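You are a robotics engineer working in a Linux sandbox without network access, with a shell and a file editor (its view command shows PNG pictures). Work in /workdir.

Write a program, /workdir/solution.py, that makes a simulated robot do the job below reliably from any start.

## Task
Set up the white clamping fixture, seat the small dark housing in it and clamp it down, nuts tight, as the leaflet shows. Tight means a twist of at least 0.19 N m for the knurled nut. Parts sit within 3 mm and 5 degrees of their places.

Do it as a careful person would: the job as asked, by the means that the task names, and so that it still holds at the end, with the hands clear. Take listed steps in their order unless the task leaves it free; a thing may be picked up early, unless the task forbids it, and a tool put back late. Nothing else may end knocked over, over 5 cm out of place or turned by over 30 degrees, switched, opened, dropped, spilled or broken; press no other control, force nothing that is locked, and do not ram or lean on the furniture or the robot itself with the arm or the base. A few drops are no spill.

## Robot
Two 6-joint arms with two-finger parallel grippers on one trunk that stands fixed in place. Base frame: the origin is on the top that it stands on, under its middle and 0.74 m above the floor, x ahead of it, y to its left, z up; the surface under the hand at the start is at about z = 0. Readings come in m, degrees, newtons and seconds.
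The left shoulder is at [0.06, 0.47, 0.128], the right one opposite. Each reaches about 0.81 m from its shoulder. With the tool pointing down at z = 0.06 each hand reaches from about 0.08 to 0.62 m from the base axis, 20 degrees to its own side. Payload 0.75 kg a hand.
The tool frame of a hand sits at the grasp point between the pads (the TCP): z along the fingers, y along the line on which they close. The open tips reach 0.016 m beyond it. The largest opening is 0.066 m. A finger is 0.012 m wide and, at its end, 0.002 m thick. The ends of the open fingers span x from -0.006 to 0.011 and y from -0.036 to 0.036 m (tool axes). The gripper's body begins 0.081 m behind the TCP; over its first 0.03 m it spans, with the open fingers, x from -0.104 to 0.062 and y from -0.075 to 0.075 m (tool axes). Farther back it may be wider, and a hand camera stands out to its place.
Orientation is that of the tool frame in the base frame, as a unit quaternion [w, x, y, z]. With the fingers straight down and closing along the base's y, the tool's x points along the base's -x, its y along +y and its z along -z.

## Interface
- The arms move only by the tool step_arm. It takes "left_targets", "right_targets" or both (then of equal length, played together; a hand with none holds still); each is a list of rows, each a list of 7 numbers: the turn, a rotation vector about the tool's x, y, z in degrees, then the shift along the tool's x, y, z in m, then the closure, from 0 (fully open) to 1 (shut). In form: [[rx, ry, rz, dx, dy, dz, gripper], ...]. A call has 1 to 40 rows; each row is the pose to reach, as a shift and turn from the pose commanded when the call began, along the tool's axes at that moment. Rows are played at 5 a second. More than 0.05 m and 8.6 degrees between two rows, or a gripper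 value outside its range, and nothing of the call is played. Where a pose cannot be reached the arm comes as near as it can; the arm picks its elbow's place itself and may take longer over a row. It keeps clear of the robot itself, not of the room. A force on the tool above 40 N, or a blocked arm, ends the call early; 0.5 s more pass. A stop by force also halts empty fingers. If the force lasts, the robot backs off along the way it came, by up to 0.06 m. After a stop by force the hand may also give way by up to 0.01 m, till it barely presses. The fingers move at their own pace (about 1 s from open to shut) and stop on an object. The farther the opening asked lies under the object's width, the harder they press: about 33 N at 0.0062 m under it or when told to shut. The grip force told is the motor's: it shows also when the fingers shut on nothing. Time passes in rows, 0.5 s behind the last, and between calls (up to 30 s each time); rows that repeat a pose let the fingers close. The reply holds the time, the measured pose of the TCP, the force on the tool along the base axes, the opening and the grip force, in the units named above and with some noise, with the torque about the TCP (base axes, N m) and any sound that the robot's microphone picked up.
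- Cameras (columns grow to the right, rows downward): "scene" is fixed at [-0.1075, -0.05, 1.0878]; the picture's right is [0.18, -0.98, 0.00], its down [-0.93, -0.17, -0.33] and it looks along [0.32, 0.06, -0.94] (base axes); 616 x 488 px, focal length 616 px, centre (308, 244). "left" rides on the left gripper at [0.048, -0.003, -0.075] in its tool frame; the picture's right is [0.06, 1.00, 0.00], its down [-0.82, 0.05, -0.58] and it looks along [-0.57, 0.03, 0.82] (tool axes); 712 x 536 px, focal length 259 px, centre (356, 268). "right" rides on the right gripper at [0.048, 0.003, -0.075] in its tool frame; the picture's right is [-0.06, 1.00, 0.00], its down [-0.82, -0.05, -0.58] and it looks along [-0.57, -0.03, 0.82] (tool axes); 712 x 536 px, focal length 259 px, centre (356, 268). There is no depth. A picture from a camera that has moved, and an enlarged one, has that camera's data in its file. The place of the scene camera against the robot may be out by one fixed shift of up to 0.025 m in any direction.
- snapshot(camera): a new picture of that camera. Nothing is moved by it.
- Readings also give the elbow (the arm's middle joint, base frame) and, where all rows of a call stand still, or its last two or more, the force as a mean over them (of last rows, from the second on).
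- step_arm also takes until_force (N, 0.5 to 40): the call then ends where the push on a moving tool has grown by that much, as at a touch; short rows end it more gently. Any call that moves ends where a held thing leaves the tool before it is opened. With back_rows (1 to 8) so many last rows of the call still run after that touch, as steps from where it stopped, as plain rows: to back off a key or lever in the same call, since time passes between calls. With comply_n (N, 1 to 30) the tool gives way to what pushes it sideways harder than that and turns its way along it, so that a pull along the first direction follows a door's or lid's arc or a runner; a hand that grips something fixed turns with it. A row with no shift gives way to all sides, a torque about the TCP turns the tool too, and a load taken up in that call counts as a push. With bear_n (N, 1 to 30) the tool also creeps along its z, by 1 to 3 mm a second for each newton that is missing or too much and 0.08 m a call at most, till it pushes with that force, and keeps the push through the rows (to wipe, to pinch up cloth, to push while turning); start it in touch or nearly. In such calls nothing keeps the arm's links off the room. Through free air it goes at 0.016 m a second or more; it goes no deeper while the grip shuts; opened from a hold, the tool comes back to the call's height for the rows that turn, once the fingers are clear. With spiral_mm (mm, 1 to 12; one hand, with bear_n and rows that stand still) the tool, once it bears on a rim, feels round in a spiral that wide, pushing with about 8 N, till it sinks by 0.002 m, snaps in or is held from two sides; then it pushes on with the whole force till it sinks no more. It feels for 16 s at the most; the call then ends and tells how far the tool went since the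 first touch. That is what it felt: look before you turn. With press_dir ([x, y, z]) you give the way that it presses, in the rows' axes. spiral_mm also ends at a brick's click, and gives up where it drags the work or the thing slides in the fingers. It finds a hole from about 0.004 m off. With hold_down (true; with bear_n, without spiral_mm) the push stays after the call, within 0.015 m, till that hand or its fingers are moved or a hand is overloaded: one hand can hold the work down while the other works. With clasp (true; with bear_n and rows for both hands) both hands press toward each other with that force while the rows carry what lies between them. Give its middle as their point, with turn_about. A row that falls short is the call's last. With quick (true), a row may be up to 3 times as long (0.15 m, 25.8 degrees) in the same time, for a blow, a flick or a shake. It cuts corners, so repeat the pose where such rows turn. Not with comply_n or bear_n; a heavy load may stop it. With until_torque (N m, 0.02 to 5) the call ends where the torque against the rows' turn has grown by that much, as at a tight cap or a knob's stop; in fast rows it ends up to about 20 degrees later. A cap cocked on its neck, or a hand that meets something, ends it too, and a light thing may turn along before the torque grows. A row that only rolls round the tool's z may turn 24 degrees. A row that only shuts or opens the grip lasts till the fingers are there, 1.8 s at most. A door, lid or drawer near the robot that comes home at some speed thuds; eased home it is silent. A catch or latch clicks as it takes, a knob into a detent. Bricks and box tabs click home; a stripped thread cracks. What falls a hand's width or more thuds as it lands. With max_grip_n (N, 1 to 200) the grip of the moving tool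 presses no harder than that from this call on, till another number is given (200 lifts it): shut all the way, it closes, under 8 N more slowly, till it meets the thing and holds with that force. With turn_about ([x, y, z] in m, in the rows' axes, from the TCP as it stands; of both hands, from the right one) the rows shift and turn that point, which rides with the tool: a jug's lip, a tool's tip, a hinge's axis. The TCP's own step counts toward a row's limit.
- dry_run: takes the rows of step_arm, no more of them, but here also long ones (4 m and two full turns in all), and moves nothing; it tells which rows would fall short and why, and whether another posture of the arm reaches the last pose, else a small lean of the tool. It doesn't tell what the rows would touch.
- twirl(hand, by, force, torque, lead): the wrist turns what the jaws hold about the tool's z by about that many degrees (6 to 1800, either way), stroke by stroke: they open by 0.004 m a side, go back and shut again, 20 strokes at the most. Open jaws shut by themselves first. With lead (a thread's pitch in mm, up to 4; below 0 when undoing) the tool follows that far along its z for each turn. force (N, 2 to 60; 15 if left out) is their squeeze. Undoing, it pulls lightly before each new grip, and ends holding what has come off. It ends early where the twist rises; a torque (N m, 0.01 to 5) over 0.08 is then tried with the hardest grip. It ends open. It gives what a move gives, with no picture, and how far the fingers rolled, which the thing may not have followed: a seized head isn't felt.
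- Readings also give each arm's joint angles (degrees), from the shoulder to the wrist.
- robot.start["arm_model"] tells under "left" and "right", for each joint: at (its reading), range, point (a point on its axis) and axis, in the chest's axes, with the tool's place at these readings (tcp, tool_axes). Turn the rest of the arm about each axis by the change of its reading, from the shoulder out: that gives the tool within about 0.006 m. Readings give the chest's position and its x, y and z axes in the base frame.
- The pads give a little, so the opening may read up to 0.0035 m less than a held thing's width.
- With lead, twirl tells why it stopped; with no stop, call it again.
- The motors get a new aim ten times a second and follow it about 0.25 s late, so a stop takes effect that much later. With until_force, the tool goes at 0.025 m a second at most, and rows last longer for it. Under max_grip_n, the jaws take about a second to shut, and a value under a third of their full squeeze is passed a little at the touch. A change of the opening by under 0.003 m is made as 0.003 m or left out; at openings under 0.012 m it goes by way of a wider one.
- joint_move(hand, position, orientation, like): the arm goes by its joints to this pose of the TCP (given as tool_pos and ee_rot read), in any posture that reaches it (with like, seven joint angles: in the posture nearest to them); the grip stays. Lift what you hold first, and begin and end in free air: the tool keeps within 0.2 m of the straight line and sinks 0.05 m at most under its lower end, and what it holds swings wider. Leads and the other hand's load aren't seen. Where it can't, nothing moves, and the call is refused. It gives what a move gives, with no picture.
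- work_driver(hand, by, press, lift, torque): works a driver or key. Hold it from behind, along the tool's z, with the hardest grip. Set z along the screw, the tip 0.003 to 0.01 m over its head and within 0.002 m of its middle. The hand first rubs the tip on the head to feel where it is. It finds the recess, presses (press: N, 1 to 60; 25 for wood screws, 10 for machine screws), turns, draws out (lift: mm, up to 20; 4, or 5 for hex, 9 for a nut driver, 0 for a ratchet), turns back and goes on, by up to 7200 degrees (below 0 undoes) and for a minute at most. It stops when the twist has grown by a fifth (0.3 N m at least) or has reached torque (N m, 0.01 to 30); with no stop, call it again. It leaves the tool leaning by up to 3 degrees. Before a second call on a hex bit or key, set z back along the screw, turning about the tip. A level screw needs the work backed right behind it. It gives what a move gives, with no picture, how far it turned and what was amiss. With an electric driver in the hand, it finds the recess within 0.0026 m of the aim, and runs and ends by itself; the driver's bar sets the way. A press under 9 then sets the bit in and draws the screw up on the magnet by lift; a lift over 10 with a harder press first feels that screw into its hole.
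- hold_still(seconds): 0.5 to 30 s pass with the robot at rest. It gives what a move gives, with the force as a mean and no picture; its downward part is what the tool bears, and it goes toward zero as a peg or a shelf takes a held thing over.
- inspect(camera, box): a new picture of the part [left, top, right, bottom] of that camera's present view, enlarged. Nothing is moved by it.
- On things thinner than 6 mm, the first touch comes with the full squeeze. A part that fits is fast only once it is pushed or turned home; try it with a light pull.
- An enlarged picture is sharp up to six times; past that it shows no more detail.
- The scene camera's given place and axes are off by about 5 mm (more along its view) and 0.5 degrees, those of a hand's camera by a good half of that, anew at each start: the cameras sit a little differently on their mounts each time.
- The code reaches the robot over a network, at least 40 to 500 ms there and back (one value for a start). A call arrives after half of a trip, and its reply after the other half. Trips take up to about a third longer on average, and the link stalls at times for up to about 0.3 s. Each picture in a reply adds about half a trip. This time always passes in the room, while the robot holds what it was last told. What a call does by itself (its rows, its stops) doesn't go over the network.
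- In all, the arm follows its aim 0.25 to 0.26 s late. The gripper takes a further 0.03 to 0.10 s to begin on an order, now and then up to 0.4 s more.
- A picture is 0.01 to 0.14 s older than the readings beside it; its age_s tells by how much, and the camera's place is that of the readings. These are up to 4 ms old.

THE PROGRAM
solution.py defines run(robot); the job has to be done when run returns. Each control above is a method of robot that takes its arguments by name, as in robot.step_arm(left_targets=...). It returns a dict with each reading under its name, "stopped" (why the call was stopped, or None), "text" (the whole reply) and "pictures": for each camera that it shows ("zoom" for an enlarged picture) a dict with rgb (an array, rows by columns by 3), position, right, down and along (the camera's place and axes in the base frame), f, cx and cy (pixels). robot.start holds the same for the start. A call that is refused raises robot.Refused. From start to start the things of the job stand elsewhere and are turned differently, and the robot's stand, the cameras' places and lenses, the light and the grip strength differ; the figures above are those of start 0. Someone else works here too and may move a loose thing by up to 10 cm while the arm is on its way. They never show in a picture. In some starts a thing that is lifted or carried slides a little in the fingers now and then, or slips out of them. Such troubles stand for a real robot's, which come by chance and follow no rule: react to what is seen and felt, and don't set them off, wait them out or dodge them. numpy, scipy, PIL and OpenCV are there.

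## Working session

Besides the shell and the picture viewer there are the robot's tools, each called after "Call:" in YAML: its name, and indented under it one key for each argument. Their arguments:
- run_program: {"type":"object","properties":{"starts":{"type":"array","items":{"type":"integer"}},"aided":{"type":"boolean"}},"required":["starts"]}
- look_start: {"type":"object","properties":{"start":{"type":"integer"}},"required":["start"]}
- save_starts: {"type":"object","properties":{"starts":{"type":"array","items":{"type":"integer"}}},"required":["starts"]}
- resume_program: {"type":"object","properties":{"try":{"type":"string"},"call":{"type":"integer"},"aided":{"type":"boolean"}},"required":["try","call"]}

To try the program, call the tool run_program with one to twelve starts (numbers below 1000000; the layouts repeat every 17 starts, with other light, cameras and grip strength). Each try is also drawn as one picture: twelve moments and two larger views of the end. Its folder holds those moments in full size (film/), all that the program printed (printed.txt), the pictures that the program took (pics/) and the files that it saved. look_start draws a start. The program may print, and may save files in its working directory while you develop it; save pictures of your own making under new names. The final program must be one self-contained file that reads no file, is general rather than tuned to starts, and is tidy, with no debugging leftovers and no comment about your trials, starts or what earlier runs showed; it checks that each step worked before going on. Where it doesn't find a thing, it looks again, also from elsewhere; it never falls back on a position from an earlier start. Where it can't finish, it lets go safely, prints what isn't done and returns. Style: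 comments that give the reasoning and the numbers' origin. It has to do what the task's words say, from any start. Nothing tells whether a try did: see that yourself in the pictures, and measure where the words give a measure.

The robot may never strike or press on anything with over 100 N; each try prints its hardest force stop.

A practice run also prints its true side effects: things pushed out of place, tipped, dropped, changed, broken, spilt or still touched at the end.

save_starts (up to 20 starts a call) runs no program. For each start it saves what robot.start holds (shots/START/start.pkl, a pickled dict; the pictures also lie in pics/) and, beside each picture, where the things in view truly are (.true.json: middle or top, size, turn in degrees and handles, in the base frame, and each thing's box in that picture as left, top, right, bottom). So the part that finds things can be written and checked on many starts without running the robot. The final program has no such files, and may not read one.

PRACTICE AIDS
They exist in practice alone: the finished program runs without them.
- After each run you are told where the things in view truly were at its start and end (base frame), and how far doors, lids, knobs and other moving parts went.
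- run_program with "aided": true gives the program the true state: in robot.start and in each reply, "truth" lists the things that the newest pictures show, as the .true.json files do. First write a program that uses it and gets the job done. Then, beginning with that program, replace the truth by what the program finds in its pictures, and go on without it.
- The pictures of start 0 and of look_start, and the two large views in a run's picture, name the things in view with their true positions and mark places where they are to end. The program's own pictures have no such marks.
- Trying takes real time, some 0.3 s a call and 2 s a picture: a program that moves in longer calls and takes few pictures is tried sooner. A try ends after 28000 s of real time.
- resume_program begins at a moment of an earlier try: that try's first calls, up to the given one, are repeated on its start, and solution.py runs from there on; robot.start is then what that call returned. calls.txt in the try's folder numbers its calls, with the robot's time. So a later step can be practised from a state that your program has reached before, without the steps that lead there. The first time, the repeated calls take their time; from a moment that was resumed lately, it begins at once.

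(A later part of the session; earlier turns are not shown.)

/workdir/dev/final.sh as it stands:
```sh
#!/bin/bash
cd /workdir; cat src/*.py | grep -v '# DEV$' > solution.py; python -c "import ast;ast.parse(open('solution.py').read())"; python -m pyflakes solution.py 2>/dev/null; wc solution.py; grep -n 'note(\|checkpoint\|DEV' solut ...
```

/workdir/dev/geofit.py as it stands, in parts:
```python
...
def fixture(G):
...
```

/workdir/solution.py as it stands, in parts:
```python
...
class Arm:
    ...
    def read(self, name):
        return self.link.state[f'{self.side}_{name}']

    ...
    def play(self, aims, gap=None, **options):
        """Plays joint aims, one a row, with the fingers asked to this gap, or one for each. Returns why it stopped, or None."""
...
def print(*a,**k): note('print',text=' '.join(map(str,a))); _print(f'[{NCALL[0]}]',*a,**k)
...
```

```bash
cd /workdir; dev/final.sh; cat > dev/lint.py <<'EOF'
import ast,re,collections
src=open('/workdir/solution.py').read(); t=ast.parse(src)
words=collections.Counter(re.findall(r'[A-Za-z_]\w*',re.sub(r'#.*','',src)))
for n in ast.walk(t):
    if isinstance(n,(ast.FunctionDef,ast.ClassDef)) and words[n.name]<2 and not n.name.startswith('__'): print('unused def',n.name)
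    if isinstance(n,(ast.Import,ast.ImportFrom)):
        for a in n.names:
            if words[(a.asname or a.name)]<2: print('unused import',a.name)
    if isinstance(n,ast.FunctionDef):
        st={x.id for x in ast.walk(n) if isinstance(x,ast.Name) and isinstance(x.ctx,ast.Store)}|{a.arg for a in n.args.args}
        ld={x.id for x in ast.walk(n) if isinstance(x,ast.Name) and isinstance(x.ctx,ast.Load)}
        u=st-ld-{'_','self'}
        if u: print('unused in',n.name,u)
    if isinstance(n,ast.Attribute) and isinstance(n.ctx,ast.Store) and not any(isinstance(m,ast.Attribute) and m.attr==n.attr and isinstance(m.ctx,ast.Load) for m in ast.walk(t)): print('unused attr',n.attr)
for n in t.body:
    if isinstance(n,ast.Assign):
        for x in ast.walk(n):
            if isinstance(x,ast.Name) and isinstance(x.ctx,ast.Store) and words[x.id]<2: print('unused const',x.id)
print('long lines',sum(len(l)>140 for l in src.splitlines()),max(map(len,src.splitlines())))
EOF
python dev/lint.py; sed -n 1,26p solution.py; grep -n -i 'start [0-9]\|trial\|earlier run\|practice\|truth' solution.py; cp -r src old/src_036
```

```text
  2177  15673 118672 solution.py
long lines 7 159
import collections
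import functools
import itertools

import cv2
import numpy as np
from scipy.optimize import least_squares
from scipy.spatial import ConvexHull

MM = 1e-3
DEG = np.pi / 180
X, Y, Z = np.eye(3)


class Trouble(Exception):
    """A step did not work out; the caller decides whether to try it again."""


class Slip(Trouble):
    """The part has fallen out of the hand."""


# ---------------------------------------------------------------- geometry
# Poses are 4 x 4 matrices. These helpers also take whole stacks of them.

def length(v):
```

```bash
cd /workdir; python - <<'EOF'
p='src/a_geometry.py'; s=open(p).read()
s='''"""Sets up the clamping fixture, seats the housing in it and clamps it down, in the leaflet's order.

The arms are soft and their readings are some degrees off, while the holes leave a millimetre of play. So each arm
first calibrates itself by looking at the fixture. Things are found by fitting their outlines to the pictures, and
each part is measured anew before the grip, in the hand, at its entry and in its seat. A part that slips or is moved
is searched for again, and stood up if it has toppled. The nuts are drawn down crosswise till their twist says tight.
"""
'''+s
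open(p,'w').write(s)
EOF
dev/final.sh; awk 'length>140{print FILENAME": "FNR": "$0}' solution.py | cut -c1-200; cp -r src/* old/src_036/; cp solution.py old/final_036.py
```

```text
  2184  15780 119243 solution.py
solution.py: 520: INVERTED = {NUT: Kind('nut on its head', 0, Shape([(lathe([(12.4, 0.7), (12.4, 13.5)]), Shape.ANY), (lathe([(8.9, 14), (8.9, 18.8)]), Shape.UNSEEN)],
solution.py: 1139:     score = top.circles(top.redraw(view.smooth), radii) * top.match(top.redraw(grey), (1, (radius > 0.44 * max(radii)) & (radius < max(radii))))
solution.py: 1248:             edges = [fit_shape(LYING_NUT.shape, view, fit.T, [0.01, 0.01, 0.1, 0.002, 0.002, 0.001], view.pixels_for((3, 2, 1.2, 0.8), point)) for fit in fits]
solution.py: 1525:     alongs = np.array([0, 1, -1]) * min(0.22 * kind.width, 8 * MM) if kind.round else (0, 0.014, -0.014, 0.026, -0.026) if kind in STRAPS else [0]
solution.py: 1651:         cost = cost + np.where(under.any(1), np.inf, 0) + extra + effort(arm, relief, there, (0, 0.03 * Z, -0.03 * there[..., :3, 2]), arm.gap + LET_GO)
solution.py: 1973:             if height() < seat.inside and (kind is PAD or not self.look_at_load(arm) or not self.tipped(part, (T @ held)[2, 3] + seat.entry)):
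solution.py: 2116:         self.checked(arm, arm.follow(arm.straight(pose(axes(above) @ rot(Z, arm.joints()[5] - arm.solve(above)[5]), place(above))), 0.015, free=False))
```

Call:
run_program:
  starts: [63,64,65,66,67,68,69,70,71,72,73,74]

```text
start 63: the program ran to its end; ended at 2238 s after 1047 calls; force stops 0; side effects: none; picture: runs/036_start63/film.png
truly, at the start (base frame, m): locating cup middle [0.455, 0.301, 0.015], turned -94.0 degrees; nose pad middle [0.45, 0.195, 0.024], turned -90.0 degrees; small axle housing middle [0.359, -0.222, 0.068], turned 0.0 degrees; brass packing piece middle [0.297, 0.111, 0.003], turned -109.0 degrees; vee saddle middle [0.172, 0.032, 0.012], turned 23.0 degrees; clamp bar middle [0.157, -0.161, 0.006], turned 30.0 degrees; brass packing piece middle [0.277, 0.18, 0.003], turned -63.0 degrees; vee saddle middle [0.292, 0.291, 0.012], turned 119.0 degrees; clamp bar middle [0.116, -0.258, 0.006], turned 135.0 degrees; thick washer middle [0.212, 0.205, 0.003], turned 91.0 degrees; thick washer middle [0.113, 0.009, 0.003], turned 128.0 degrees; thick washer middle [0.15, 0.31, 0.003], turned 157.0 degrees; thick washer middle [0.414, 0.37, 0.003], turned 51.0 degrees; knurled nut middle [0.04, 0.203, 0.01], turned -78.0 degrees; knurled nut middle [0.238, -0.153, 0.01], turned -140.0 degrees; knurled nut middle [0.267, -0.033, 0.01], turned 12.0 degrees
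truly, at the end (base frame, m): locating cup middle [0.362, -0.069, 0.026], turned -123.0 degrees; nose pad middle [0.363, -0.069, 0.025], turned -29.0 degrees; small axle housing middle [0.371, -0.063, 0.087], turned -90.0 degrees; vee saddle middle [0.37, -0.139, 0.107], turned 90.0 degrees; clamp bar middle [0.37, 0.016, 0.15], turned -90.0 degrees; brass packing piece middle [0.37, -0.139, 0.092], turned -90.0 degrees; vee saddle middle [0.371, 0.017, 0.107], turned -90.0 degrees; clamp bar middle [0.37, -0.14, 0.149], turned 90.0 degrees; thick washer middle [0.341, -0.14, 0.158], turned 173.0 degrees; thick washer middle [0.399, -0.14, 0.158], turned 131.0 degrees; thick washer middle [0.341, 0.016, 0.157], turned -3.0 degrees; knurled nut middle [0.341, -0.139, 0.17], turned 132.0 degrees; knurled nut middle [0.399, -0.139, 0.17], turned 120.0 degrees; knurled nut middle [0.341, 0.017, 0.17], turned -180.0 degrees; knurled nut middle [0.399, 0.017, 0.171], turned -91.0 degrees; side gear middle [0.26, -0.51, 0.012], turned -90.0 degrees
Trying again: the locating cup is not where it was seen.
Trying again: the packing piece is not where it was seen.
Trying again: the vee saddle slipped out of the hand (stopped in row 4 (left hand): the held thing left the tool; the commanded pose is now the measured one).
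Trying again: the thick washer slipped out of the hand (stopped in row 3 (left hand): the held thing left the tool; the commanded pose is now the measured one).
Trying again: the thick washer has turned in the fingers.

start 64: the program ran to its end; ended at 2056 s after 891 calls; force stops 0; side effects: none; picture: runs/036_start64/film.png
truly, at the start (base frame, m): locating cup middle [0.153, 0.169, 0.015], turned -116.0 degrees; nose pad middle [0.45, 0.295, 0.024], turned -90.0 degrees; small axle housing middle [0.367, -0.203, 0.06], turned 11.0 degrees; brass packing piece middle [0.353, 0.22, 0.011], turned -76.0 degrees; vee saddle middle [0.207, 0.432, 0.012], turned -80.0 degrees; clamp bar middle [0.193, -0.164, 0.006], turned 122.0 degrees; brass packing piece middle [0.294, 0.32, 0.003], turned -108.0 degrees; vee saddle middle [0.332, 0.405, 0.012], turned 58.0 degrees; clamp bar middle [0.221, 0.027, 0.006], turned -147.0 degrees; thick washer middle [0.238, 0.161, 0.003], turned -63.0 degrees; thick washer middle [0.067, 0.215, 0.003], turned -99.0 degrees; thick washer middle [0.07, 0.318, 0.003], turned -143.0 degrees; thick washer middle [0.235, 0.113, 0.003], turned 142.0 degrees; knurled nut middle [0.395, 0.322, 0.01], turned -87.0 degrees; knurled nut middle [0.142, 0.077, 0.01], turned -81.0 degrees; knurled nut middle [0.479, 0.098, 0.01], turned -132.0 degrees
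truly, at the end (base frame, m): locating cup middle [0.362, 0.031, 0.026], turned -63.0 degrees; nose pad middle [0.362, 0.031, 0.025], turned -155.0 degrees; small axle housing middle [0.37, 0.037, 0.087], turned -90.0 degrees; brass packing piece middle [0.37, -0.039, 0.092], turned -90.0 degrees; vee saddle middle [0.37, 0.117, 0.107], turned -89.0 degrees; clamp bar middle [0.37, -0.039, 0.15], turned 89.0 degrees; brass packing piece middle [0.37, 0.117, 0.092], turned -89.0 degrees; vee saddle middle [0.37, -0.039, 0.107], turned 90.0 degrees; clamp bar middle [0.37, 0.117, 0.149], turned -91.0 degrees; thick washer middle [0.399, 0.116, 0.158], turned -50.0 degrees; thick washer middle [0.34, -0.039, 0.158], turned -68.0 degrees; thick washer middle [0.399, -0.04, 0.159], turned -67.0 degrees; thick washer middle [0.341, 0.117, 0.158], turned 155.0 degrees; knurled nut middle [0.399, 0.117, 0.17], turned 164.0 degrees; knurled nut middle [0.341, 0.117, 0.17], turned -127.0 degrees; knurled nut middle [0.341, -0.039, 0.17], turned 78.0 degrees
Trying again: the locating cup has turned in the fingers.
Trying again: the vee saddle slipped out of the hand (stopped in row 12 (left hand): the held thing left the tool; the commanded pose is now the measured one).
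Trying again: the thick washer has turned in the fingers.
Trying again: the knurled nut slipped out of the hand (stopped in row 7 (right hand): the held thing left the tool; the commanded pose is now the measured one).
Trying again: no free way for the arm.
Trying again: the knurled nut is not where it was seen.

start 65: the program ran to its end; ended at 1805 s after 834 calls; force stops 0; side effects: none; picture: runs/036_start65/film.png
truly, at the start (base frame, m): locating cup middle [0.332, 0.272, 0.015], turned 139.0 degrees; nose pad middle [0.45, 0.195, 0.024], turned -90.0 degrees; small axle housing middle [0.359, -0.222, 0.068], turned 0.0 degrees; brass packing piece middle [0.34, 0.142, 0.011], turned -98.0 degrees; vee saddle middle [0.238, 0.116, 0.012], turned 163.0 degrees; clamp bar middle [0.214, -0.319, 0.006], turned -147.0 degrees; brass packing piece middle [0.351, 0.192, 0.011], turned -78.0 degrees; vee saddle middle [0.556, 0.329, 0.012], turned -99.0 degrees; clamp bar middle [0.218, -0.226, 0.006], turned 151.0 degrees; thick washer middle [0.037, 0.129, 0.003], turned 129.0 degrees; thick washer middle [0.218, -0.135, 0.003], turned 179.0 degrees; thick washer middle [0.206, 0.314, 0.003], turned 87.0 degrees; thick washer middle [0.18, -0.01, 0.003], turned 142.0 degrees; knurled nut middle [0.162, 0.133, 0.01], turned -34.0 degrees; knurled nut middle [0.156, -0.096, 0.01], turned -12.0 degrees; knurled nut middle [0.489, -0.101, 0.01], turned -170.0 degrees
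truly, at the end (base frame, m): locating cup middle [0.362, -0.069, 0.026], turned 122.0 degrees; nose pad middle [0.362, -0.07, 0.025], turned -53.0 degrees; small axle housing middle [0.37, -0.063, 0.087], turned -90.0 degrees; brass packing piece middle [0.37, 0.017, 0.092], turned 90.0 degrees; vee saddle middle [0.37, 0.016, 0.107], turned 90.0 degrees; clamp bar middle [0.37, 0.017, 0.149], turned -90.0 degrees; vee saddle middle [0.37, -0.139, 0.107], turned 90.0 degrees; clamp bar middle [0.37, -0.139, 0.15], turned 89.0 degrees; thick washer middle [0.341, -0.139, 0.158], turned -110.0 degrees; thick washer middle [0.399, -0.14, 0.159], turned 153.0 degrees; thick washer middle [0.399, 0.017, 0.158], turned -124.0 degrees; thick washer middle [0.34, 0.017, 0.158], turned 172.0 degrees; knurled nut middle [0.399, 0.017, 0.17], turned -68.0 degrees; knurled nut middle [0.341, -0.139, 0.17], turned -95.0 degrees; knurled nut middle [0.399, -0.139, 0.171], turned -136.0 degrees; knurled nut middle [0.341, 0.017, 0.17], turned 152.0 degrees

start 66: the program ran to its end; ended at 1766 s after 893 calls; force stops 0; side effects: none; picture: runs/036_start66/film.png
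truly, at the start (base frame, m): locating cup middle [0.262, -0.037, 0.015], turned -73.0 degrees; nose pad middle [0.45, 0.195, 0.024], turned -90.0 degrees; small axle housing middle [0.359, -0.222, 0.068], turned 0.0 degrees; brass packing piece middle [0.354, 0.134, 0.011], turned -87.0 degrees; vee saddle middle [0.214, 0.076, 0.012], turned -74.0 degrees; clamp bar middle [0.321, -0.325, 0.006], turned 101.0 degrees; brass packing piece middle [0.293, 0.221, 0.003], turned -65.0 degrees; vee saddle middle [0.422, 0.275, 0.012], turned 120.0 degrees; clamp bar middle [0.122, -0.251, 0.006], turned 134.0 degrees; thick washer middle [0.108, 0.09, 0.003], turned 178.0 degrees; thick washer middle [0.219, 0.303, 0.003], turned 18.0 degrees; thick washer middle [0.166, -0.038, 0.003], turned 9.0 degrees; thick washer middle [0.227, 0.127, 0.003], turned -94.0 degrees; knurled nut middle [0.493, -0.207, 0.01], turned -161.0 degrees; knurled nut middle [0.311, 0.295, 0.01], turned -5.0 degrees; knurled nut middle [0.218, -0.113, 0.01], turned -25.0 degrees
truly, at the end (base frame, m): locating cup middle [0.362, -0.069, 0.026], turned 62.0 degrees; small axle housing middle [0.37, -0.063, 0.087], turned -90.0 degrees; brass packing piece middle [0.37, -0.139, 0.092], turned 90.0 degrees; vee saddle middle [0.37, -0.14, 0.107], turned -90.0 degrees; clamp bar middle [0.37, 0.017, 0.149], turned 89.0 degrees; brass packing piece middle [0.37, 0.017, 0.092], turned -90.0 degrees; vee saddle middle [0.37, 0.017, 0.107], turned -90.0 degrees; clamp bar middle [0.37, -0.14, 0.15], turned 90.0 degrees; thick washer middle [0.34, -0.139, 0.158], turned -128.0 degrees; thick washer middle [0.399, 0.016, 0.158], turned -175.0 degrees; thick washer middle [0.341, 0.017, 0.158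], turned -101.0 degrees; knurled nut middle [0.341, -0.139, 0.17], turned 121.0 degrees; knurled nut middle [0.399, 0.017, 0.17], turned -115.0 degrees; knurled nut middle [0.399, -0.139, 0.171], turned 116.0 degrees; knurled nut middle [0.341, 0.017, 0.17], turned 151.0 degrees; side gear middle [0.26, -0.51, 0.012], turned -90.0 degrees
Trying again: the packing piece has turned in the fingers.
Trying again: the thick washer has turned in the fingers.

start 67: the program ran to its end; ended at 1882 s after 886 calls; force stops 0; side effects: none; picture: runs/036_start67/film.png
truly, at the start (base frame, m): locating cup middle [0.392, 0.3, 0.015], turned 159.0 degrees; nose pad middle [0.45, 0.195, 0.024], turned -90.0 degrees; small axle housing middle [0.405, -0.322, 0.06], turned -154.0 degrees; brass packing piece middle [0.229, 0.006, 0.003], turned -103.0 degrees; vee saddle middle [0.186, 0.11, 0.012], turned -54.0 degrees; clamp bar middle [0.177, -0.127, 0.006], turned 95.0 degrees; brass packing piece middle [0.321, 0.22, 0.003], turned -93.0 degrees; vee saddle middle [0.129, 0.019, 0.012], turned 165.0 degrees; clamp bar middle [0.135, -0.298, 0.006], turned 4.0 degrees; thick washer middle [0.258, 0.164, 0.003], turned 155.0 degrees; thick washer middle [0.161, 0.31, 0.003], turned 0.0 degrees; thick washer middle [0.217, 0.301, 0.003], turned -86.0 degrees; thick washer middle [0.154, 0.257, 0.003], turned 78.0 degrees; knurled nut middle [0.473, 0.034, 0.01], turned 98.0 degrees; knurled nut middle [0.094, 0.302, 0.01], turned 153.0 degrees; knurled nut middle [0.211, -0.222, 0.01], turned -121.0 degrees
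truly, at the end (base frame, m): locating cup middle [0.362, -0.069, 0.026], turned -35.0 degrees; nose pad middle [0.362, -0.07, 0.025], turned -27.0 degrees; small axle housing middle [0.37, -0.063, 0.087], turned -90.0 degrees; brass packing piece middle [0.37, 0.017, 0.092], turned 90.0 degrees; vee saddle middle [0.37, 0.017, 0.107], turned 90.0 degrees; clamp bar middle [0.37, 0.017, 0.149], turned 89.0 degrees; brass packing piece middle [0.371, -0.139, 0.092], turned -90.0 degrees; vee saddle middle [0.371, -0.139, 0.107], turned 90.0 degrees; clamp bar middle [0.37, -0.139, 0.15], turned -91.0 degrees; thick washer middle [0.341, -0.139, 0.158], turned 127.0 degrees; thick washer middle [0.341, 0.017, 0.158], turned -102.0 degrees; thick washer middle [0.4, 0.016, 0.158], turned 116.0 degrees; knurled nut middle [0.341, -0.139, 0.17], turned -7.0 degrees; knurled nut middle [0.341, 0.017, 0.17], turned 151.0 degrees; knurled nut middle [0.399, -0.139, 0.171], turned -36.0 degrees; knurled nut middle [0.399, 0.017, 0.17], turned 109.0 degrees
Trying again: the thick washer has turned in the fingers.

start 68: the program ran to its end; ended at 1680 s after 854 calls; force stops 0; side effects: none; picture: runs/036_start68/film.png
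truly, at the start (base frame, m): locating cup middle [0.271, 0.327, 0.015], turned 95.0 degrees; nose pad middle [0.4, 0.095, 0.024], turned -90.0 degrees; small axle housing middle [0.309, -0.322, 0.068], turned 0.0 degrees; brass packing piece middle [0.189, -0.07, 0.003], turned -98.0 degrees; vee saddle middle [0.077, 0.241, 0.012], turned 179.0 degrees; clamp bar middle [0.449, -0.327, 0.006], turned 39.0 degrees; brass packing piece middle [0.273, 0.108, 0.008], turned -107.0 degrees; vee saddle middle [0.184, 0.217, 0.012], turned 9.0 degrees; clamp bar middle [0.122, -0.142, 0.006], turned -57.0 degrees; thick washer middle [0.066, -0.043, 0.003], turned -148.0 degrees; thick washer middle [0.167, 0.138, 0.003], turned -97.0 degrees; thick washer middle [0.226, -0.017, 0.003], turned -70.0 degrees; thick washer middle [0.129, 0.008, 0.003], turned -179.0 degrees; knurled nut middle [0.409, -0.057, 0.01], turned 175.0 degrees; knurled nut middle [0.08, 0.026, 0.01], turned -115.0 degrees; knurled nut middle [0.176, -0.374, 0.01], turned -140.0 degrees
truly, at the end (base frame, m): locating cup middle [0.312, -0.17, 0.026], turned -163.0 degrees; nose pad middle [0.312, -0.17, 0.025], turned 21.0 degrees; small axle housing middle [0.32, -0.163, 0.087], turned -89.0 degrees; vee saddle middle [0.32, -0.239, 0.107], turned 90.0 degrees; clamp bar middle [0.32, -0.083, 0.149], turned 89.0 degrees; brass packing piece middle [0.32, -0.239, 0.092], turned -90.0 degrees; vee saddle middle [0.319, -0.083, 0.107], turned 90.0 degrees; clamp bar middle [0.32, -0.24, 0.15], turned -91.0 degrees; thick washer middle [0.29, -0.239, 0.158], turned 143.0 degrees; thick washer middle [0.349, -0.24, 0.159], turned -144.0 degrees; thick washer middle [0.348, -0.084, 0.158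], turned -125.0 degrees; thick washer middle [0.291, -0.083, 0.158], turned 121.0 degrees; knurled nut middle [0.349, -0.239, 0.171], turned -31.0 degrees; knurled nut middle [0.291, -0.239, 0.17], turned 116.0 degrees; knurled nut middle [0.291, -0.083, 0.17], turned 177.0 degrees; knurled nut middle [0.349, -0.083, 0.17], turned 173.0 degrees
Trying again: the thick washer has turned in the fingers.
Trying again: no free way for the arm.

start 69: the program ran to its end; ended at 2041 s after 1019 calls; force stops 0; side effects: none; picture: runs/036_start69/film.png
truly, at the start (base frame, m): locating cup middle [0.113, 0.151, 0.015], turned 89.0 degrees; nose pad middle [0.35, 0.095, 0.024], turned -90.0 degrees; small axle housing middle [0.259, -0.322, 0.068], turned 0.0 degrees; brass packing piece middle [0.25, 0.019, 0.011], turned -105.0 degrees; vee saddle middle [0.236, 0.236, 0.012], turned 103.0 degrees; clamp bar middle [0.373, -0.186, 0.006], turned 1.0 degrees; brass packing piece middle [0.243, 0.085, 0.011], turned -87.0 degrees; vee saddle middle [0.025, 0.12, 0.012], turned 154.0 degrees; clamp bar middle [-0.002, -0.338, 0.006], turned -83.0 degrees; thick washer middle [0.101, 0.058, 0.003], turned 10.0 degrees; thick washer middle [0.248, 0.144, 0.003], turned 126.0 degrees; thick washer middle [0.121, -0.219, 0.003], turned -73.0 degrees; thick washer middle [0.151, -0.091, 0.003], turned -44.0 degrees; knurled nut middle [0.005, -0.129, 0.01], turned 161.0 degrees; knurled nut middle [0.359, 0.197, 0.01], turned -126.0 degrees; knurled nut middle [0.152, -0.159, 0.01], turned 44.0 degrees
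truly, at the end (base frame, m): locating cup middle [0.262, -0.17, 0.026], turned -61.0 degrees; small axle housing middle [0.27, -0.163, 0.087], turned -90.0 degrees; brass packing piece middle [0.27, -0.084, 0.092], turned -90.0 degrees; vee saddle middle [0.271, -0.083, 0.107], turned -90.0 degrees; clamp bar middle [0.27, -0.083, 0.149], turned 89.0 degrees; brass packing piece middle [0.27, -0.239, 0.092], turned -91.0 degrees; vee saddle middle [0.27, -0.239, 0.107], turned 89.0 degrees; clamp bar middle [0.27, -0.239, 0.15], turned -91.0 degrees; thick washer middle [0.24, -0.239, 0.158], turned 131.0 degrees; thick washer middle [0.299, -0.24, 0.158], turned 107.0 degrees; thick washer middle [0.299, -0.084, 0.158], turned -81.0 degrees; thick washer middle [0.241, -0.083, 0.158], turned -142.0 degrees; knurled nut middle [0.241, -0.239, 0.17], turned 79.0 degrees; knurled nut middle [0.241, -0.083, 0.17], turned 48.0 degrees; knurled nut middle [0.299, -0.083, 0.17], turned -48.0 degrees; knurled nut middle [0.299, -0.239, 0.17], turned 58.0 degrees
Trying again: the fingers do not get down beside the vee saddle.
Trying again: the thick washer has turned in the fingers.

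start 70: the program ran to its end; ended at 1674 s after 843 calls; force stops 0; side effects: none; picture: runs/036_start70/film.png
truly, at the start (base frame, m): locating cup middle [0.206, -0.048, 0.015], turned -134.0 degrees; nose pad middle [0.45, 0.095, 0.024], turned -90.0 degrees; small axle housing middle [0.359, -0.322, 0.068], turned 0.0 degrees; brass packing piece middle [0.373, 0.005, 0.007], turned -80.0 degrees; vee saddle middle [0.1, 0.056, 0.012], turned -26.0 degrees; clamp bar middle [0.171, -0.311, 0.006], turned -151.0 degrees; brass packing piece middle [0.372, 0.083, 0.01], turned -91.0 degrees; vee saddle middle [0.346, 0.195, 0.012], turned 172.0 degrees; clamp bar middle [0.246, -0.437, 0.006], turned -25.0 degrees; thick washer middle [0.486, 0.168, 0.003], turned 76.0 degrees; thick washer middle [0.086, -0.016, 0.003], turned -130.0 degrees; thick washer middle [0.231, -0.288, 0.003], turned -65.0 degrees; thick washer middle [0.154, 0.13, 0.003], turned 19.0 degrees; knurled nut middle [0.229, 0.201, 0.01], turned -18.0 degrees; knurled nut middle [0.257, -0.119, 0.01], turned 177.0 degrees; knurled nut middle [0.272, 0.124, 0.01], turned -98.0 degrees
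truly, at the end (base frame, m): locating cup middle [0.362, -0.17, 0.026], turned -59.0 degrees; nose pad middle [0.362, -0.169, 0.025], turned -48.0 degrees; small axle housing middle [0.37, -0.164, 0.087], turned -90.0 degrees; brass packing piece middle [0.37, -0.239, 0.092], turned -90.0 degrees; vee saddle middle [0.37, -0.239, 0.107], turned -90.0 degrees; clamp bar middle [0.37, -0.083, 0.149], turned -91.0 degrees; brass packing piece middle [0.37, -0.084, 0.092], turned -90.0 degrees; vee saddle middle [0.37, -0.084, 0.107], turned 90.0 degrees; clamp bar middle [0.37, -0.24, 0.15], turned 90.0 degrees; thick washer middle [0.341, -0.083, 0.158], turned 37.0 degrees; thick washer middle [0.341, -0.24, 0.158], turned 63.0 degrees; thick washer middle [0.399, -0.24, 0.159], turned 21.0 degrees; knurled nut middle [0.341, -0.239, 0.17], turned -126.0 degrees; knurled nut middle [0.341, -0.083, 0.17], turned 82.0 degrees; knurled nut middle [0.399, -0.239, 0.171], turned -31.0 degrees; knurled nut middle [0.399, -0.083, 0.17], turned -150.0 degrees
Trying again: the packing piece has turned in the fingers.

start 71: the program ran to its end; ended at 1677 s after 858 calls; force stops 0; side effects: none; picture: runs/036_start71/film.png
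truly, at the start (base frame, m): locating cup middle [0.174, 0.196, 0.015], turned 34.0 degrees; nose pad middle [0.45, 0.195, 0.024], turned -90.0 degrees; small axle housing middle [0.374, -0.298, 0.06], turned -34.0 degrees; brass packing piece middle [0.342, 0.136, 0.011], turned -75.0 degrees; vee saddle middle [0.23, -0.028, 0.012], turned -122.0 degrees; clamp bar middle [0.173, 0.095, 0.006], turned 141.0 degrees; brass packing piece middle [0.325, 0.226, 0.003], turned -68.0 degrees; vee saddle middle [0.112, 0.291, 0.012], turned 19.0 degrees; clamp bar middle [0.245, -0.11, 0.006], turned -98.0 degrees; thick washer middle [0.376, 0.282, 0.003], turned 111.0 degrees; thick washer middle [0.499, 0.297, 0.003], turned -152.0 degrees; thick washer middle [0.387, 0.077, 0.003], turned 4.0 degrees; thick washer middle [0.429, 0.307, 0.003], turned -132.0 degrees; knurled nut middle [0.229, -0.204, 0.01], turned 18.0 degrees; knurled nut middle [0.179, -0.18, 0.01], turned 179.0 degrees; knurled nut middle [0.212, -0.316, 0.01], turned 67.0 degrees
truly, at the end (base frame, m): locating cup middle [0.362, -0.069, 0.026], turned -116.0 degrees; small axle housing middle [0.37, -0.063, 0.087], turned -89.0 degrees; brass packing piece middle [0.37, 0.016, 0.092], turned -90.0 degrees; vee saddle middle [0.369, 0.017, 0.107], turned 90.0 degrees; clamp bar middle [0.37, 0.017, 0.149], turned -91.0 degrees; vee saddle middle [0.371, -0.139, 0.107], turned -90.0 degrees; clamp bar middle [0.37, -0.139, 0.15], turned -91.0 degrees; thick washer middle [0.399, 0.016, 0.158], turned -82.0 degrees; thick washer middle [0.399, -0.14, 0.159], turned 63.0 degrees; thick washer middle [0.341, -0.139, 0.158], turned -99.0 degrees; thick washer middle [0.341, 0.017, 0.158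], turned -163.0 degrees; knurled nut middle [0.341, 0.017, 0.17], turned 33.0 degrees; knurled nut middle [0.399, 0.017, 0.17], turned -164.0 degrees; knurled nut middle [0.399, -0.139, 0.171], turned -145.0 degrees; knurled nut middle [0.341, -0.139, 0.17], turned -10.0 degrees; side gear middle [0.26, -0.51, 0.012], turned -90.0 degrees
Trying again: the knurled nut slipped out of the hand (stopped in row 7 (right hand): the held thing left the tool; the commanded pose is now the measured one).

start 72: the program ran to its end; ended at 1384 s after 611 calls; force stops 0; side effects: none; picture: runs/036_start72/film.png
truly, at the start (base frame, m): locating cup middle [0.243, -0.055, 0.015], turned 127.0 degrees; nose pad middle [0.45, 0.145, 0.024], turned -90.0 degrees; small axle housing middle [0.359, -0.272, 0.068], turned 0.0 degrees; brass packing piece middle [0.352, 0.095, 0.011], turned -89.0 degrees; vee saddle middle [0.476, -0.152, 0.012], turned 160.0 degrees; clamp bar middle [0.203, -0.198, 0.006], turned 162.0 degrees; brass packing piece middle [0.302, 0.142, 0.008], turned -99.0 degrees; vee saddle middle [0.402, 0.231, 0.012], turned 31.0 degrees; clamp bar middle [0.261, -0.158, 0.006], turned 18.0 degrees; thick washer middle [0.273, 0.031, 0.003], turned 60.0 degrees; thick washer middle [0.402, 0.049, 0.003], turned 29.0 degrees; thick washer middle [0.173, 0.193, 0.003], turned -146.0 degrees; thick washer middle [0.167, 0.011, 0.003], turned -165.0 degrees; knurled nut middle [0.48, -0.004, 0.01], turned -70.0 degrees; knurled nut middle [0.09, 0.079, 0.01], turned 124.0 degrees; knurled nut middle [0.296, 0.197, 0.01], turned -36.0 degrees
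truly, at the end (base frame, m): locating cup middle [0.362, -0.119, 0.026], turned -96.0 degrees; nose pad middle [0.363, -0.119, 0.026], turned 66.0 degrees; small axle housing middle [0.359, -0.272, 0.068], turned 0.0 degrees; brass packing piece middle [0.37, -0.033, 0.092], turned -90.0 degrees; vee saddle middle [0.476, -0.152, 0.012], turned 160.0 degrees; clamp bar middle [0.203, -0.198, 0.006], turned 162.0 degrees; brass packing piece middle [0.302, 0.142, 0.008], turned -99.0 degrees; vee saddle middle [0.402, 0.231, 0.012], turned 31.0 degrees; clamp bar middle [0.261, -0.158, 0.006], turned 18.0 degrees; thick washer middle [0.273, 0.031, 0.003], turned 60.0 degrees; thick washer middle [0.402, 0.049, 0.003], turned 29.0 degrees; thick washer middle [0.173, 0.193, 0.003], turned -146.0 degrees; thick washer middle [0.167, 0.011, 0.003], turned -165.0 degrees; knurled nut middle [0.48, -0.004, 0.01], turned -70.0 degrees; knurled nut middle [0.09, 0.079, 0.01], turned 124.0 degrees; knurled nut middle [0.296, 0.197, 0.01], turned -36.0 degrees
Trying again: the locating cup is not where it was seen.
Trying again: the packing piece is not where it was seen.
Trying again: no way to bring a packing piece to its place.
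Trying again: no way to bring a packing piece to its place.
Trying again: no way to bring a packing piece to its place.
Trying again: no way to bring a packing piece to its place.
Trying again: no way to bring a packing piece to its place.
Trying again: no way to bring a packing piece to its place.
Giving up: no way to bring a packing piece to its place. Not done: put on a packing piece; put on a vee saddle (2 times); make room round the housing; put on a housing; put on a clamp bar (2 times); put on a thick washer (4 times); put on a knurled nut (4 times); tighten the nuts; take the hands away.

start 73: the program ran to its end; ended at 1815 s after 976 calls; force stops 0; side effects: none; picture: runs/036_start73/film.png
truly, at the start (base frame, m): locating cup middle [0.224, 0.228, 0.015], turned -108.0 degrees; nose pad middle [0.45, 0.145, 0.024], turned -90.0 degrees; small axle housing middle [0.359, -0.272, 0.068], turned 0.0 degrees; brass packing piece middle [0.352, 0.077, 0.011], turned -80.0 degrees; vee saddle middle [0.43, 0.245, 0.012], turned -89.0 degrees; clamp bar middle [0.121, -0.285, 0.006], turned -106.0 degrees; brass packing piece middle [0.345, 0.159, 0.007], turned -85.0 degrees; vee saddle middle [0.153, 0.127, 0.012], turned -139.0 degrees; clamp bar middle [0.248, -0.107, 0.006], turned -169.0 degrees; thick washer middle [0.24, 0.053, 0.003], turned 94.0 degrees; thick washer middle [0.313, 0.293, 0.003], turned 9.0 degrees; thick washer middle [0.234, -0.021, 0.003], turned 64.0 degrees; thick washer middle [0.187, 0.34, 0.003], turned 0.0 degrees; knurled nut middle [0.117, -0.175, 0.01], turned 75.0 degrees; knurled nut middle [0.476, -0.181, 0.01], turned 152.0 degrees; knurled nut middle [0.496, -0.089, 0.01], turned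 42.0 degrees
truly, at the end (base frame, m): locating cup middle [0.362, -0.12, 0.026], turned -109.0 degrees; nose pad middle [0.362, -0.12, 0.025], turned 68.0 degrees; small axle housing middle [0.37, -0.113, 0.087], turned -90.0 degrees; brass packing piece middle [0.37, -0.033, 0.092], turned -90.0 degrees; vee saddle middle [0.369, -0.033, 0.107], turned 90.0 degrees; clamp bar middle [0.37, -0.033, 0.149], turned 89.0 degrees; brass packing piece middle [0.369, -0.189, 0.092], turned -90.0 degrees; vee saddle middle [0.37, -0.189, 0.107], turned -90.0 degrees; clamp bar middle [0.37, -0.19, 0.15], turned 90.0 degrees; thick washer middle [0.341, -0.033, 0.158], turned 65.0 degrees; thick washer middle [0.34, -0.189, 0.158], turned -53.0 degrees; thick washer middle [0.399, -0.034, 0.158], turned -59.0 degrees; knurled nut middle [0.341, -0.189, 0.17], turned -17.0 degrees; knurled nut middle [0.341, -0.033, 0.17], turned 49.0 degrees; knurled nut middle [0.399, -0.189, 0.171], turned 134.0 degrees; knurled nut middle [0.399, -0.033, 0.17], turned 81.0 degrees
Trying again: the nose pad slipped out of the hand (stopped in row 10 (right hand): the held thing left the tool; the commanded pose is now the measured one).
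Trying again: the nose pad slipped out of the hand (stopped in row 3 (left hand): the held thing left the tool; the commanded pose is now the measured one).
Trying again: the nose pad slipped out of the hand (stopped in row 3 (left hand): the held thing left the tool; the commanded pose is now the measured one).
Trying again: the nose pad slipped out of the hand (stopped in row 3 (left hand): the held thing left the tool; the commanded pose is now the measured one).
Trying again: the vee saddle has turned in the fingers.

start 74: the program ran to its end; ended at 1488 s after 778 calls; force stops 0; side effects: none; picture: runs/036_start74/film.png
truly, at the start (base frame, m): locating cup middle [0.264, 0.277, 0.015], turned 113.0 degrees; nose pad middle [0.4, 0.145, 0.024], turned -90.0 degrees; small axle housing middle [0.309, -0.272, 0.068], turned 0.0 degrees; brass packing piece middle [0.286, 0.052, 0.003], turned -89.0 degrees; vee saddle middle [0.167, 0.117, 0.012], turned 11.0 degrees; clamp bar middle [0.084, -0.327, 0.006], turned 124.0 degrees; brass packing piece middle [0.303, 0.099, 0.011], turned -97.0 degrees; vee saddle middle [0.366, 0.249, 0.012], turned 97.0 degrees; clamp bar middle [0.112, -0.157, 0.006], turned -77.0 degrees; thick washer middle [0.091, 0.226, 0.003], turned -164.0 degrees; thick washer middle [0.212, -0.04, 0.003], turned -83.0 degrees; thick washer middle [0.202, 0.046, 0.003], turned -125.0 degrees; thick washer middle [0.029, 0.118, 0.003], turned 77.0 degrees; knurled nut middle [0.174, -0.278, 0.01], turned 45.0 degrees; knurled nut middle [0.237, 0.168, 0.01], turned -100.0 degrees; knurled nut middle [0.146, -0.034, 0.01], turned 163.0 degrees
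truly, at the end (base frame, m): locating cup middle [0.312, -0.119, 0.026], turned -61.0 degrees; small axle housing middle [0.32, -0.113, 0.087], turned -90.0 degrees; brass packing piece middle [0.32, -0.189, 0.092], turned -90.0 degrees; vee saddle middle [0.32, -0.189, 0.107], turned -90.0 degrees; clamp bar middle [0.32, -0.189, 0.15], turned 89.0 degrees; brass packing piece middle [0.321, -0.033, 0.092], turned -90.0 degrees; vee saddle middle [0.32, -0.033, 0.107], turned -90.0 degrees; clamp bar middle [0.32, -0.033, 0.149], turned -91.0 degrees; thick washer middle [0.349, -0.19, 0.159], turned 141.0 degrees; thick washer middle [0.291, -0.033, 0.158], turned -147.0 degrees; thick washer middle [0.349, -0.033, 0.158], turned -171.0 degrees; thick washer middle [0.291, -0.189, 0.158], turned -175.0 degrees; knurled nut middle [0.349, -0.033, 0.17], turned -51.0 degrees; knurled nut middle [0.291, -0.033, 0.17], turned -155.0 degrees; knurled nut middle [0.291, -0.189, 0.17], turned 32.0 degrees; knurled nut middle [0.349, -0.189, 0.171], turned -27.0 degrees
```

```bash
cd /workdir; ls runs/036_start72 | head; ls runs/036_start72/pics | wc -l; ls runs/036_start72/pics | grep png | sed -n 1,140p | tr '\n' ' '; grep -n 'inspect\|snapshot' runs/036_start72/calls.txt | sed -n 30,110p | awk '{printf "%s:%s ",$1,$4}'
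```

```text
calls.txt
film
film.png
pics
printed.txt
solution.py
484
000_left.png 000_right.png 000_scene.png 003_zoom.png 007_zoom.png 008_scene.png 011_left.png 013_left.png 016_left.png 018_left.png 021_left.png 024_left.png 028_right.png 031_right.png 033_right.png 036_right.png 038_right.png 041_right.png 043_zoom.png 044_zoom.png 046_zoom.png 047_zoom.png 048_zoom.png 050_zoom.png 051_zoom.png 053_zoom.png 056_left.png 060_zoom.png 061_right.png 066_zoom.png 075_zoom.png 078_zoom.png 079_right.png 087_zoom.png 088_right.png 096_zoom.png 101_right.png 102_zoom.png 106_zoom.png 113_zoom.png 115_zoom.png 124_zoom.png 132_zoom.png 136_zoom.png 137_right.png 147_right.png 148_zoom.png 150_zoom.png 158_zoom.png 160_zoom.png 167_zoom.png 176_zoom.png 178_zoom.png 179_right.png 188_zoom.png 193_right.png 194_zoom.png 198_zoom.png 199_left.png 203_zoom.png 204_zoom.png 205_zoom.png 207_zoom.png 208_zoom.png 209_zoom.png 210_zoom.png 211_zoom.png 213_left.png 215_left.png 217_left.png 220_left.png 223_right.png 227_left.png 229_left.png 232_right.png 234_right.png 238_left.png 241_right.png 244_left.png 247_left.png 250_right.png 252_right.png 254_right.png 256_right.png 259_right.png 261_right.png 265_zoom.png 266_zoom.png 267_zoom.png 268_zoom.png 269_zoom.png 270_zoom.png 271_zoom.png 272_zoom.png 274_left.png 278_right.png 281_left.png 284_right.png 288_left.png 291_right.png 294_left.png 298_right.png 301_left.png 304_right.png 307_left.png 310_right.png 314_left.png 317_right.png 320_left.png 323_right.png 327_left.png 330_right.png 334_zoom.png 335_zoom.png 336_zoom.png 337_zoom.png 338_zoom.png 339_zoom.png 340_zoom.png 341_zoom.png 343_left.png 347_right.png 350_left.png 353_right.png 356_left.png 360_right.png 363_left.png 366_right.png 369_left.png 373_right.png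 376_left.png 379_right.png 382_left.png 385_right.png 389_left.png 392_right.png 395_left.png 398_right.png 402_zoom.png 403_zoom.png 61:61:snapshot 68:68:inspect 69:69:snapshot 76:76:inspect 81:81:snapshot 82:82:inspect 85:85:inspect 91:91:inspect 93:93:inspect 100:100:inspect 108:108:inspect 111:111:inspect 112:112:snapshot 121:121:snapshot 122:122:inspect 124:124:inspect 131:131:inspect 133:133:inspect 139:139:inspect 147:147:inspect 149:149:inspect 150:150:snapshot 158:158:inspect 163:163:snapshot 164:164:inspect 167:167:inspect 168:168:snapshot 172:172:inspect 173:173:inspect 174:174:inspect 175:175:inspect 176:176:inspect 177:177:inspect 178:178:inspect 179:179:inspect 181:181:snapshot 183:183:snapshot 185:185:snapshot 187:187:snapshot 190:190:snapshot 193:193:snapshot 195:195:snapshot 198:198:snapshot 200:200:snapshot 203:203:snapshot 206:206:snapshot 209:209:snapshot 211:211:snapshot 214:214:snapshot 216:216:snapshot 218:218:snapshot 220:220:snapshot 222:222:snapshot 224:224:snapshot 228:228:inspect 229:229:inspect 230:230:inspect 231:231:inspect 232:232:inspect 233:233:inspect 234:234:inspect 235:235:inspect 237:237:snapshot 240:240:snapshot 243:243:snapshot 246:246:snapshot 249:249:snapshot 252:252:snapshot 255:255:snapshot 258:258:snapshot 261:261:snapshot 264:264:snapshot 267:267:snapshot 270:270:snapshot 273:273:snapshot 276:276:snapshot 279:279:snapshot 282:282:snapshot 285:285:snapshot 288:288:snapshot 292:292:inspect 
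```

View /workdir/runs/036_start72/film.png

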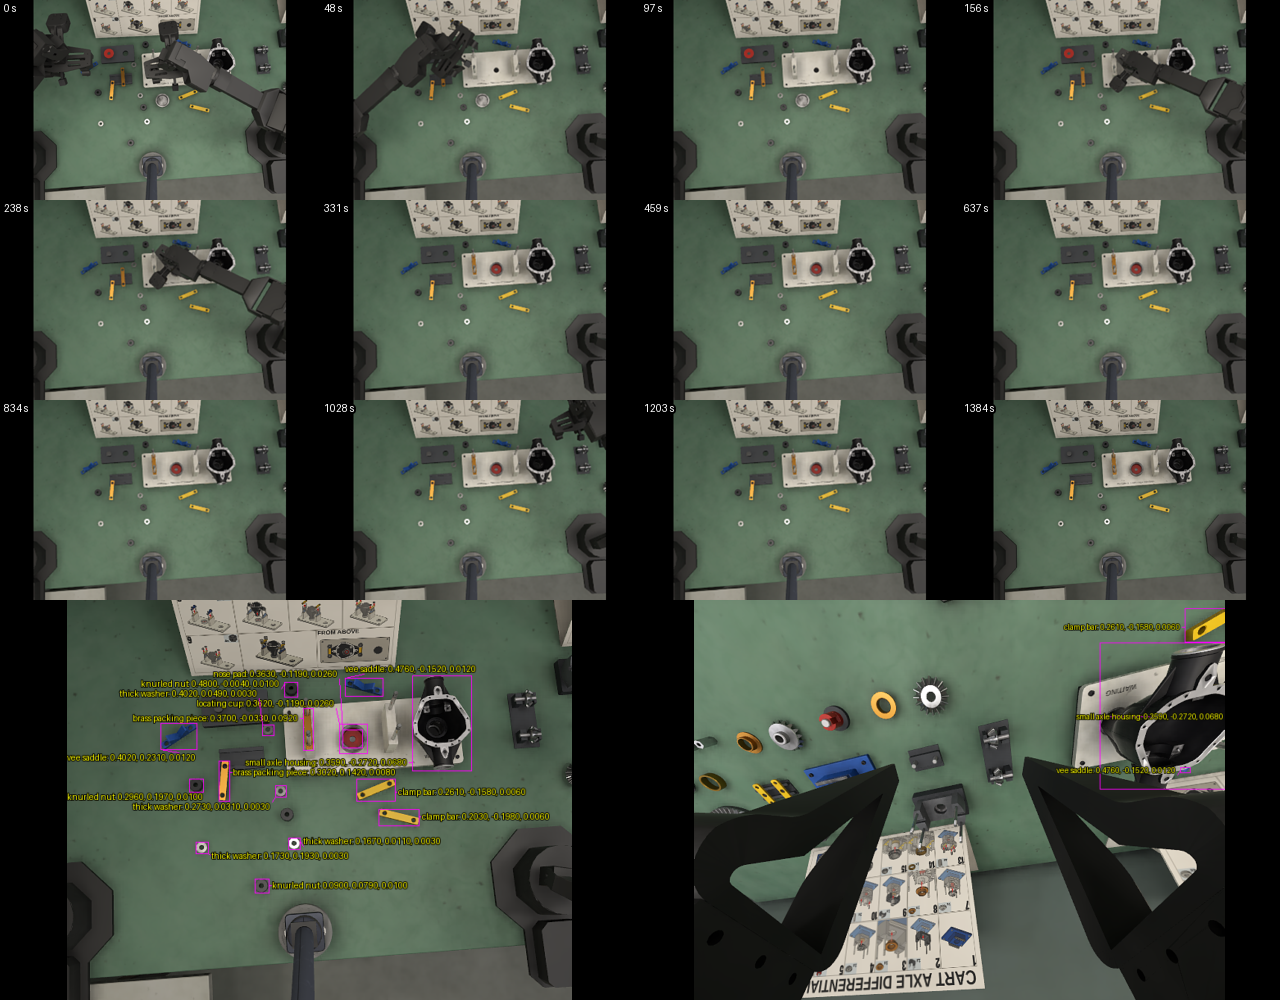

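```bash
cd /workdir; cat runs/036_start72/pics/198_zoom.json; python - <<'EOF'
import cv2,numpy as np
d='runs/036_start72/pics/'
ims=[cv2.imread(d+n) for n in ('198_zoom.png','199_left.png','209_zoom.png','210_zoom.png','213_left.png','158_zoom.png')]
ims=[cv2.resize(i,(560,420)) for i in ims]
cv2.imwrite('tmp/a.png',np.vstack([np.hstack(ims[:3]),np.hstack(ims[3:])]))
EOF
cat src/b_fit.py | sed -n 1,110p
```

```text
{"position": [0.2653, 0.1423, 0.135], "right": [0.0924, 0.9951, 0.0354], "down": [0.7903, -0.0949, 0.6053], "along": [0.6057, -0.028, -0.7953], "f": 603.9, "cx": 336.2, "cy": 435.8, "age_s": 0.085}
# ---------------------------------------------------------------- shapes and their fit to pictures

class Shape:
    """A rigid thing in its own frame, given in mm.

    solids: (corners of a convex piece, contrast). rims: (closed line, side it is seen from, contrast).
    Contrast says how the edge looks from inside to outside: BRIGHT, DARK, ANY or the thing's own
    COLOUR; an UNSEEN solid only hides and blocks.
    """
    BRIGHT, DARK, ANY, COLOUR, UNSEEN = range(5)

    def __init__(self, solids, rims=(), colour=None):
        self.solids = [(corners * MM, contrast) for corners, contrast in solids]
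        self.rims = [(line * MM, np.array(side, float), contrast) for line, side, contrast in rims]
        self.faces = [np.unique(ConvexHull(corners).equations.round(7), axis=0) for corners, _ in self.solids]
        self.corners = np.vstack([corners for corners, _ in self.solids])
        self.colour = colour

    def skin(self):
        """Points all over the surface, some 6 mm apart."""
        points = []
        for corners, _ in self.solids:
            for triangle in corners[ConvexHull(corners).simplices]:
                n = 1 + int(length(triangle - np.roll(triangle, 1, 0)).max() / (4 * MM))
                points.append(np.array([(i, j, n - i - j) for i in range(n + 1) for j in range(n + 1 - i)]) @ triangle / n)
        points = np.vstack(points)
        return points[np.unique(np.rint(points / (6 * MM)), axis=0, return_index=True)[1]]

    def hides(self, points, eye, margin=-0.3 * MM):
        """Which lines of sight from the points to the eye (own frame) pass through a solid."""
        hidden = np.zeros(len(points), bool)
        way = eye - points
        for faces in self.faces:
            slope = way @ faces[:, :3].T
            with np.errstate(divide='ignore', invalid='ignore'):
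                reach = (margin - points @ faces[:, :3].T - faces[:, 3]) / slope
            hidden |= np.where(slope < 0, reach, 0).max(1) < np.where(slope >= 0, reach, 1).min(1, initial=1)
        return hidden

    def outlines(self, view, T):
        """The closed lines that the camera can see: number, points, pixels and contrast."""
        for number, (corners, contrast) in enumerate(self.solids):
            pixels, depth = view.project(apply(T, corners))
            if contrast != Shape.UNSEEN and depth.min() > 0.01:
                order = cv2.convexHull(pixels.astype(np.float32), returnPoints=False)[:, 0]
                yield number, corners[order], pixels[order], contrast
        eye = apply(inverse(T), view.eye)
        for number, (line, side, contrast) in enumerate(self.rims, len(self.solids)):
            pixels, depth = view.project(apply(T, line))
            if depth.min() > 0.01 and (eye - line[0]) @ side > 0:
                way = 1 if cv2.contourArea(pixels.astype(np.float32), oriented=True) > 0 else -1
                yield number, line[::way], pixels[::way], contrast

    def edge_points(self, view, T, spacing):
        """Visible points on the edges: place (own frame), pixel, outward normal in the picture, contrast, line's number."""
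        found = [(np.zeros((0, 3)), np.zeros((0, 2)), np.zeros((0, 2), int))]
        for number, line, pixels, contrast in self.outlines(view, T):
            sides = np.roll(pixels, -1, 0) - pixels
            lengths = np.linalg.norm(sides, axis=1) + 1e-9
            run = np.r_[0, np.cumsum(lengths)]
            count = int(np.clip(run[-1] / spacing, 12, 1500))
            at = (np.arange(count) + 0.5) * run[-1] / count
            k = np.searchsorted(run, at) - 1
            share = ((at - run[k]) / lengths[k])[:, None]
            found.append((line[k] + share * (np.roll(line, -1, 0) - line)[k],
                          np.c_[sides[k, 1], -sides[k, 0]] / lengths[k, None], np.tile((contrast, number), (count, 1))))
        points, normals, labels = map(np.concatenate, zip(*found))
        pixels, _ = view.project(apply(T, points))
        keep = view.shows(pixels)
        keep[keep] = ~self.hides(points[keep], apply(inverse(T), view.eye))
        return points[keep], pixels[keep], normals[keep], *labels[keep].T

    def silhouette(self, view, T):
        mask = np.zeros(view.size[::-1], np.uint8)
        for corners, _ in self.solids:
            pixels, depth = view.project(apply(T, corners))
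            if (depth > 0.01).sum() >= 3:
                hull = cv2.convexHull(np.clip(pixels[depth > 0.01], -1e4, 1e4).astype(np.float32))
                cv2.fillConvexPoly(mask, np.round(hull * 16).astype(np.int32), 1, shift=4)
        return mask


class View:
    """A picture with the pose of its camera (x right, y down, z along the view)."""

    # Each colour as a test on log(red / green) and log(blue / green), counted from the mat's own values,
    # which cancels the camera's colour cast. Above zero is that colour.
    COLOURS = {'blue': lambda r, b: b - 0.45,
               'amber': lambda r, b: np.minimum(-b - 0.25, r),
               'red': lambda r, b: np.minimum(r - 0.85, b + 0.4),
               'mat': lambda r, b: 3 * (0.14 - np.hypot(r, b))}

    def __init__(self, picture, T, mat=(0, 0)):
        self.mat = mat
        self.rgb = np.asarray(picture['rgb'])
        self.smooth = cv2.GaussianBlur(self.rgb.astype(np.float32), (0, 0), 0.6)
        self.size = self.rgb.shape[1::-1]
        self.f = picture['f']
        self.centre = np.array([picture['cx'], picture['cy']]) - 0.5  # arrays count from a pixel's middle
        self.T = T
        self.blind = np.zeros(self.rgb.shape[:2], np.uint8)
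        self.colours = {}

    @property
    def eye(self):
        return self.T[:3, 3]

    def chroma(self):
```

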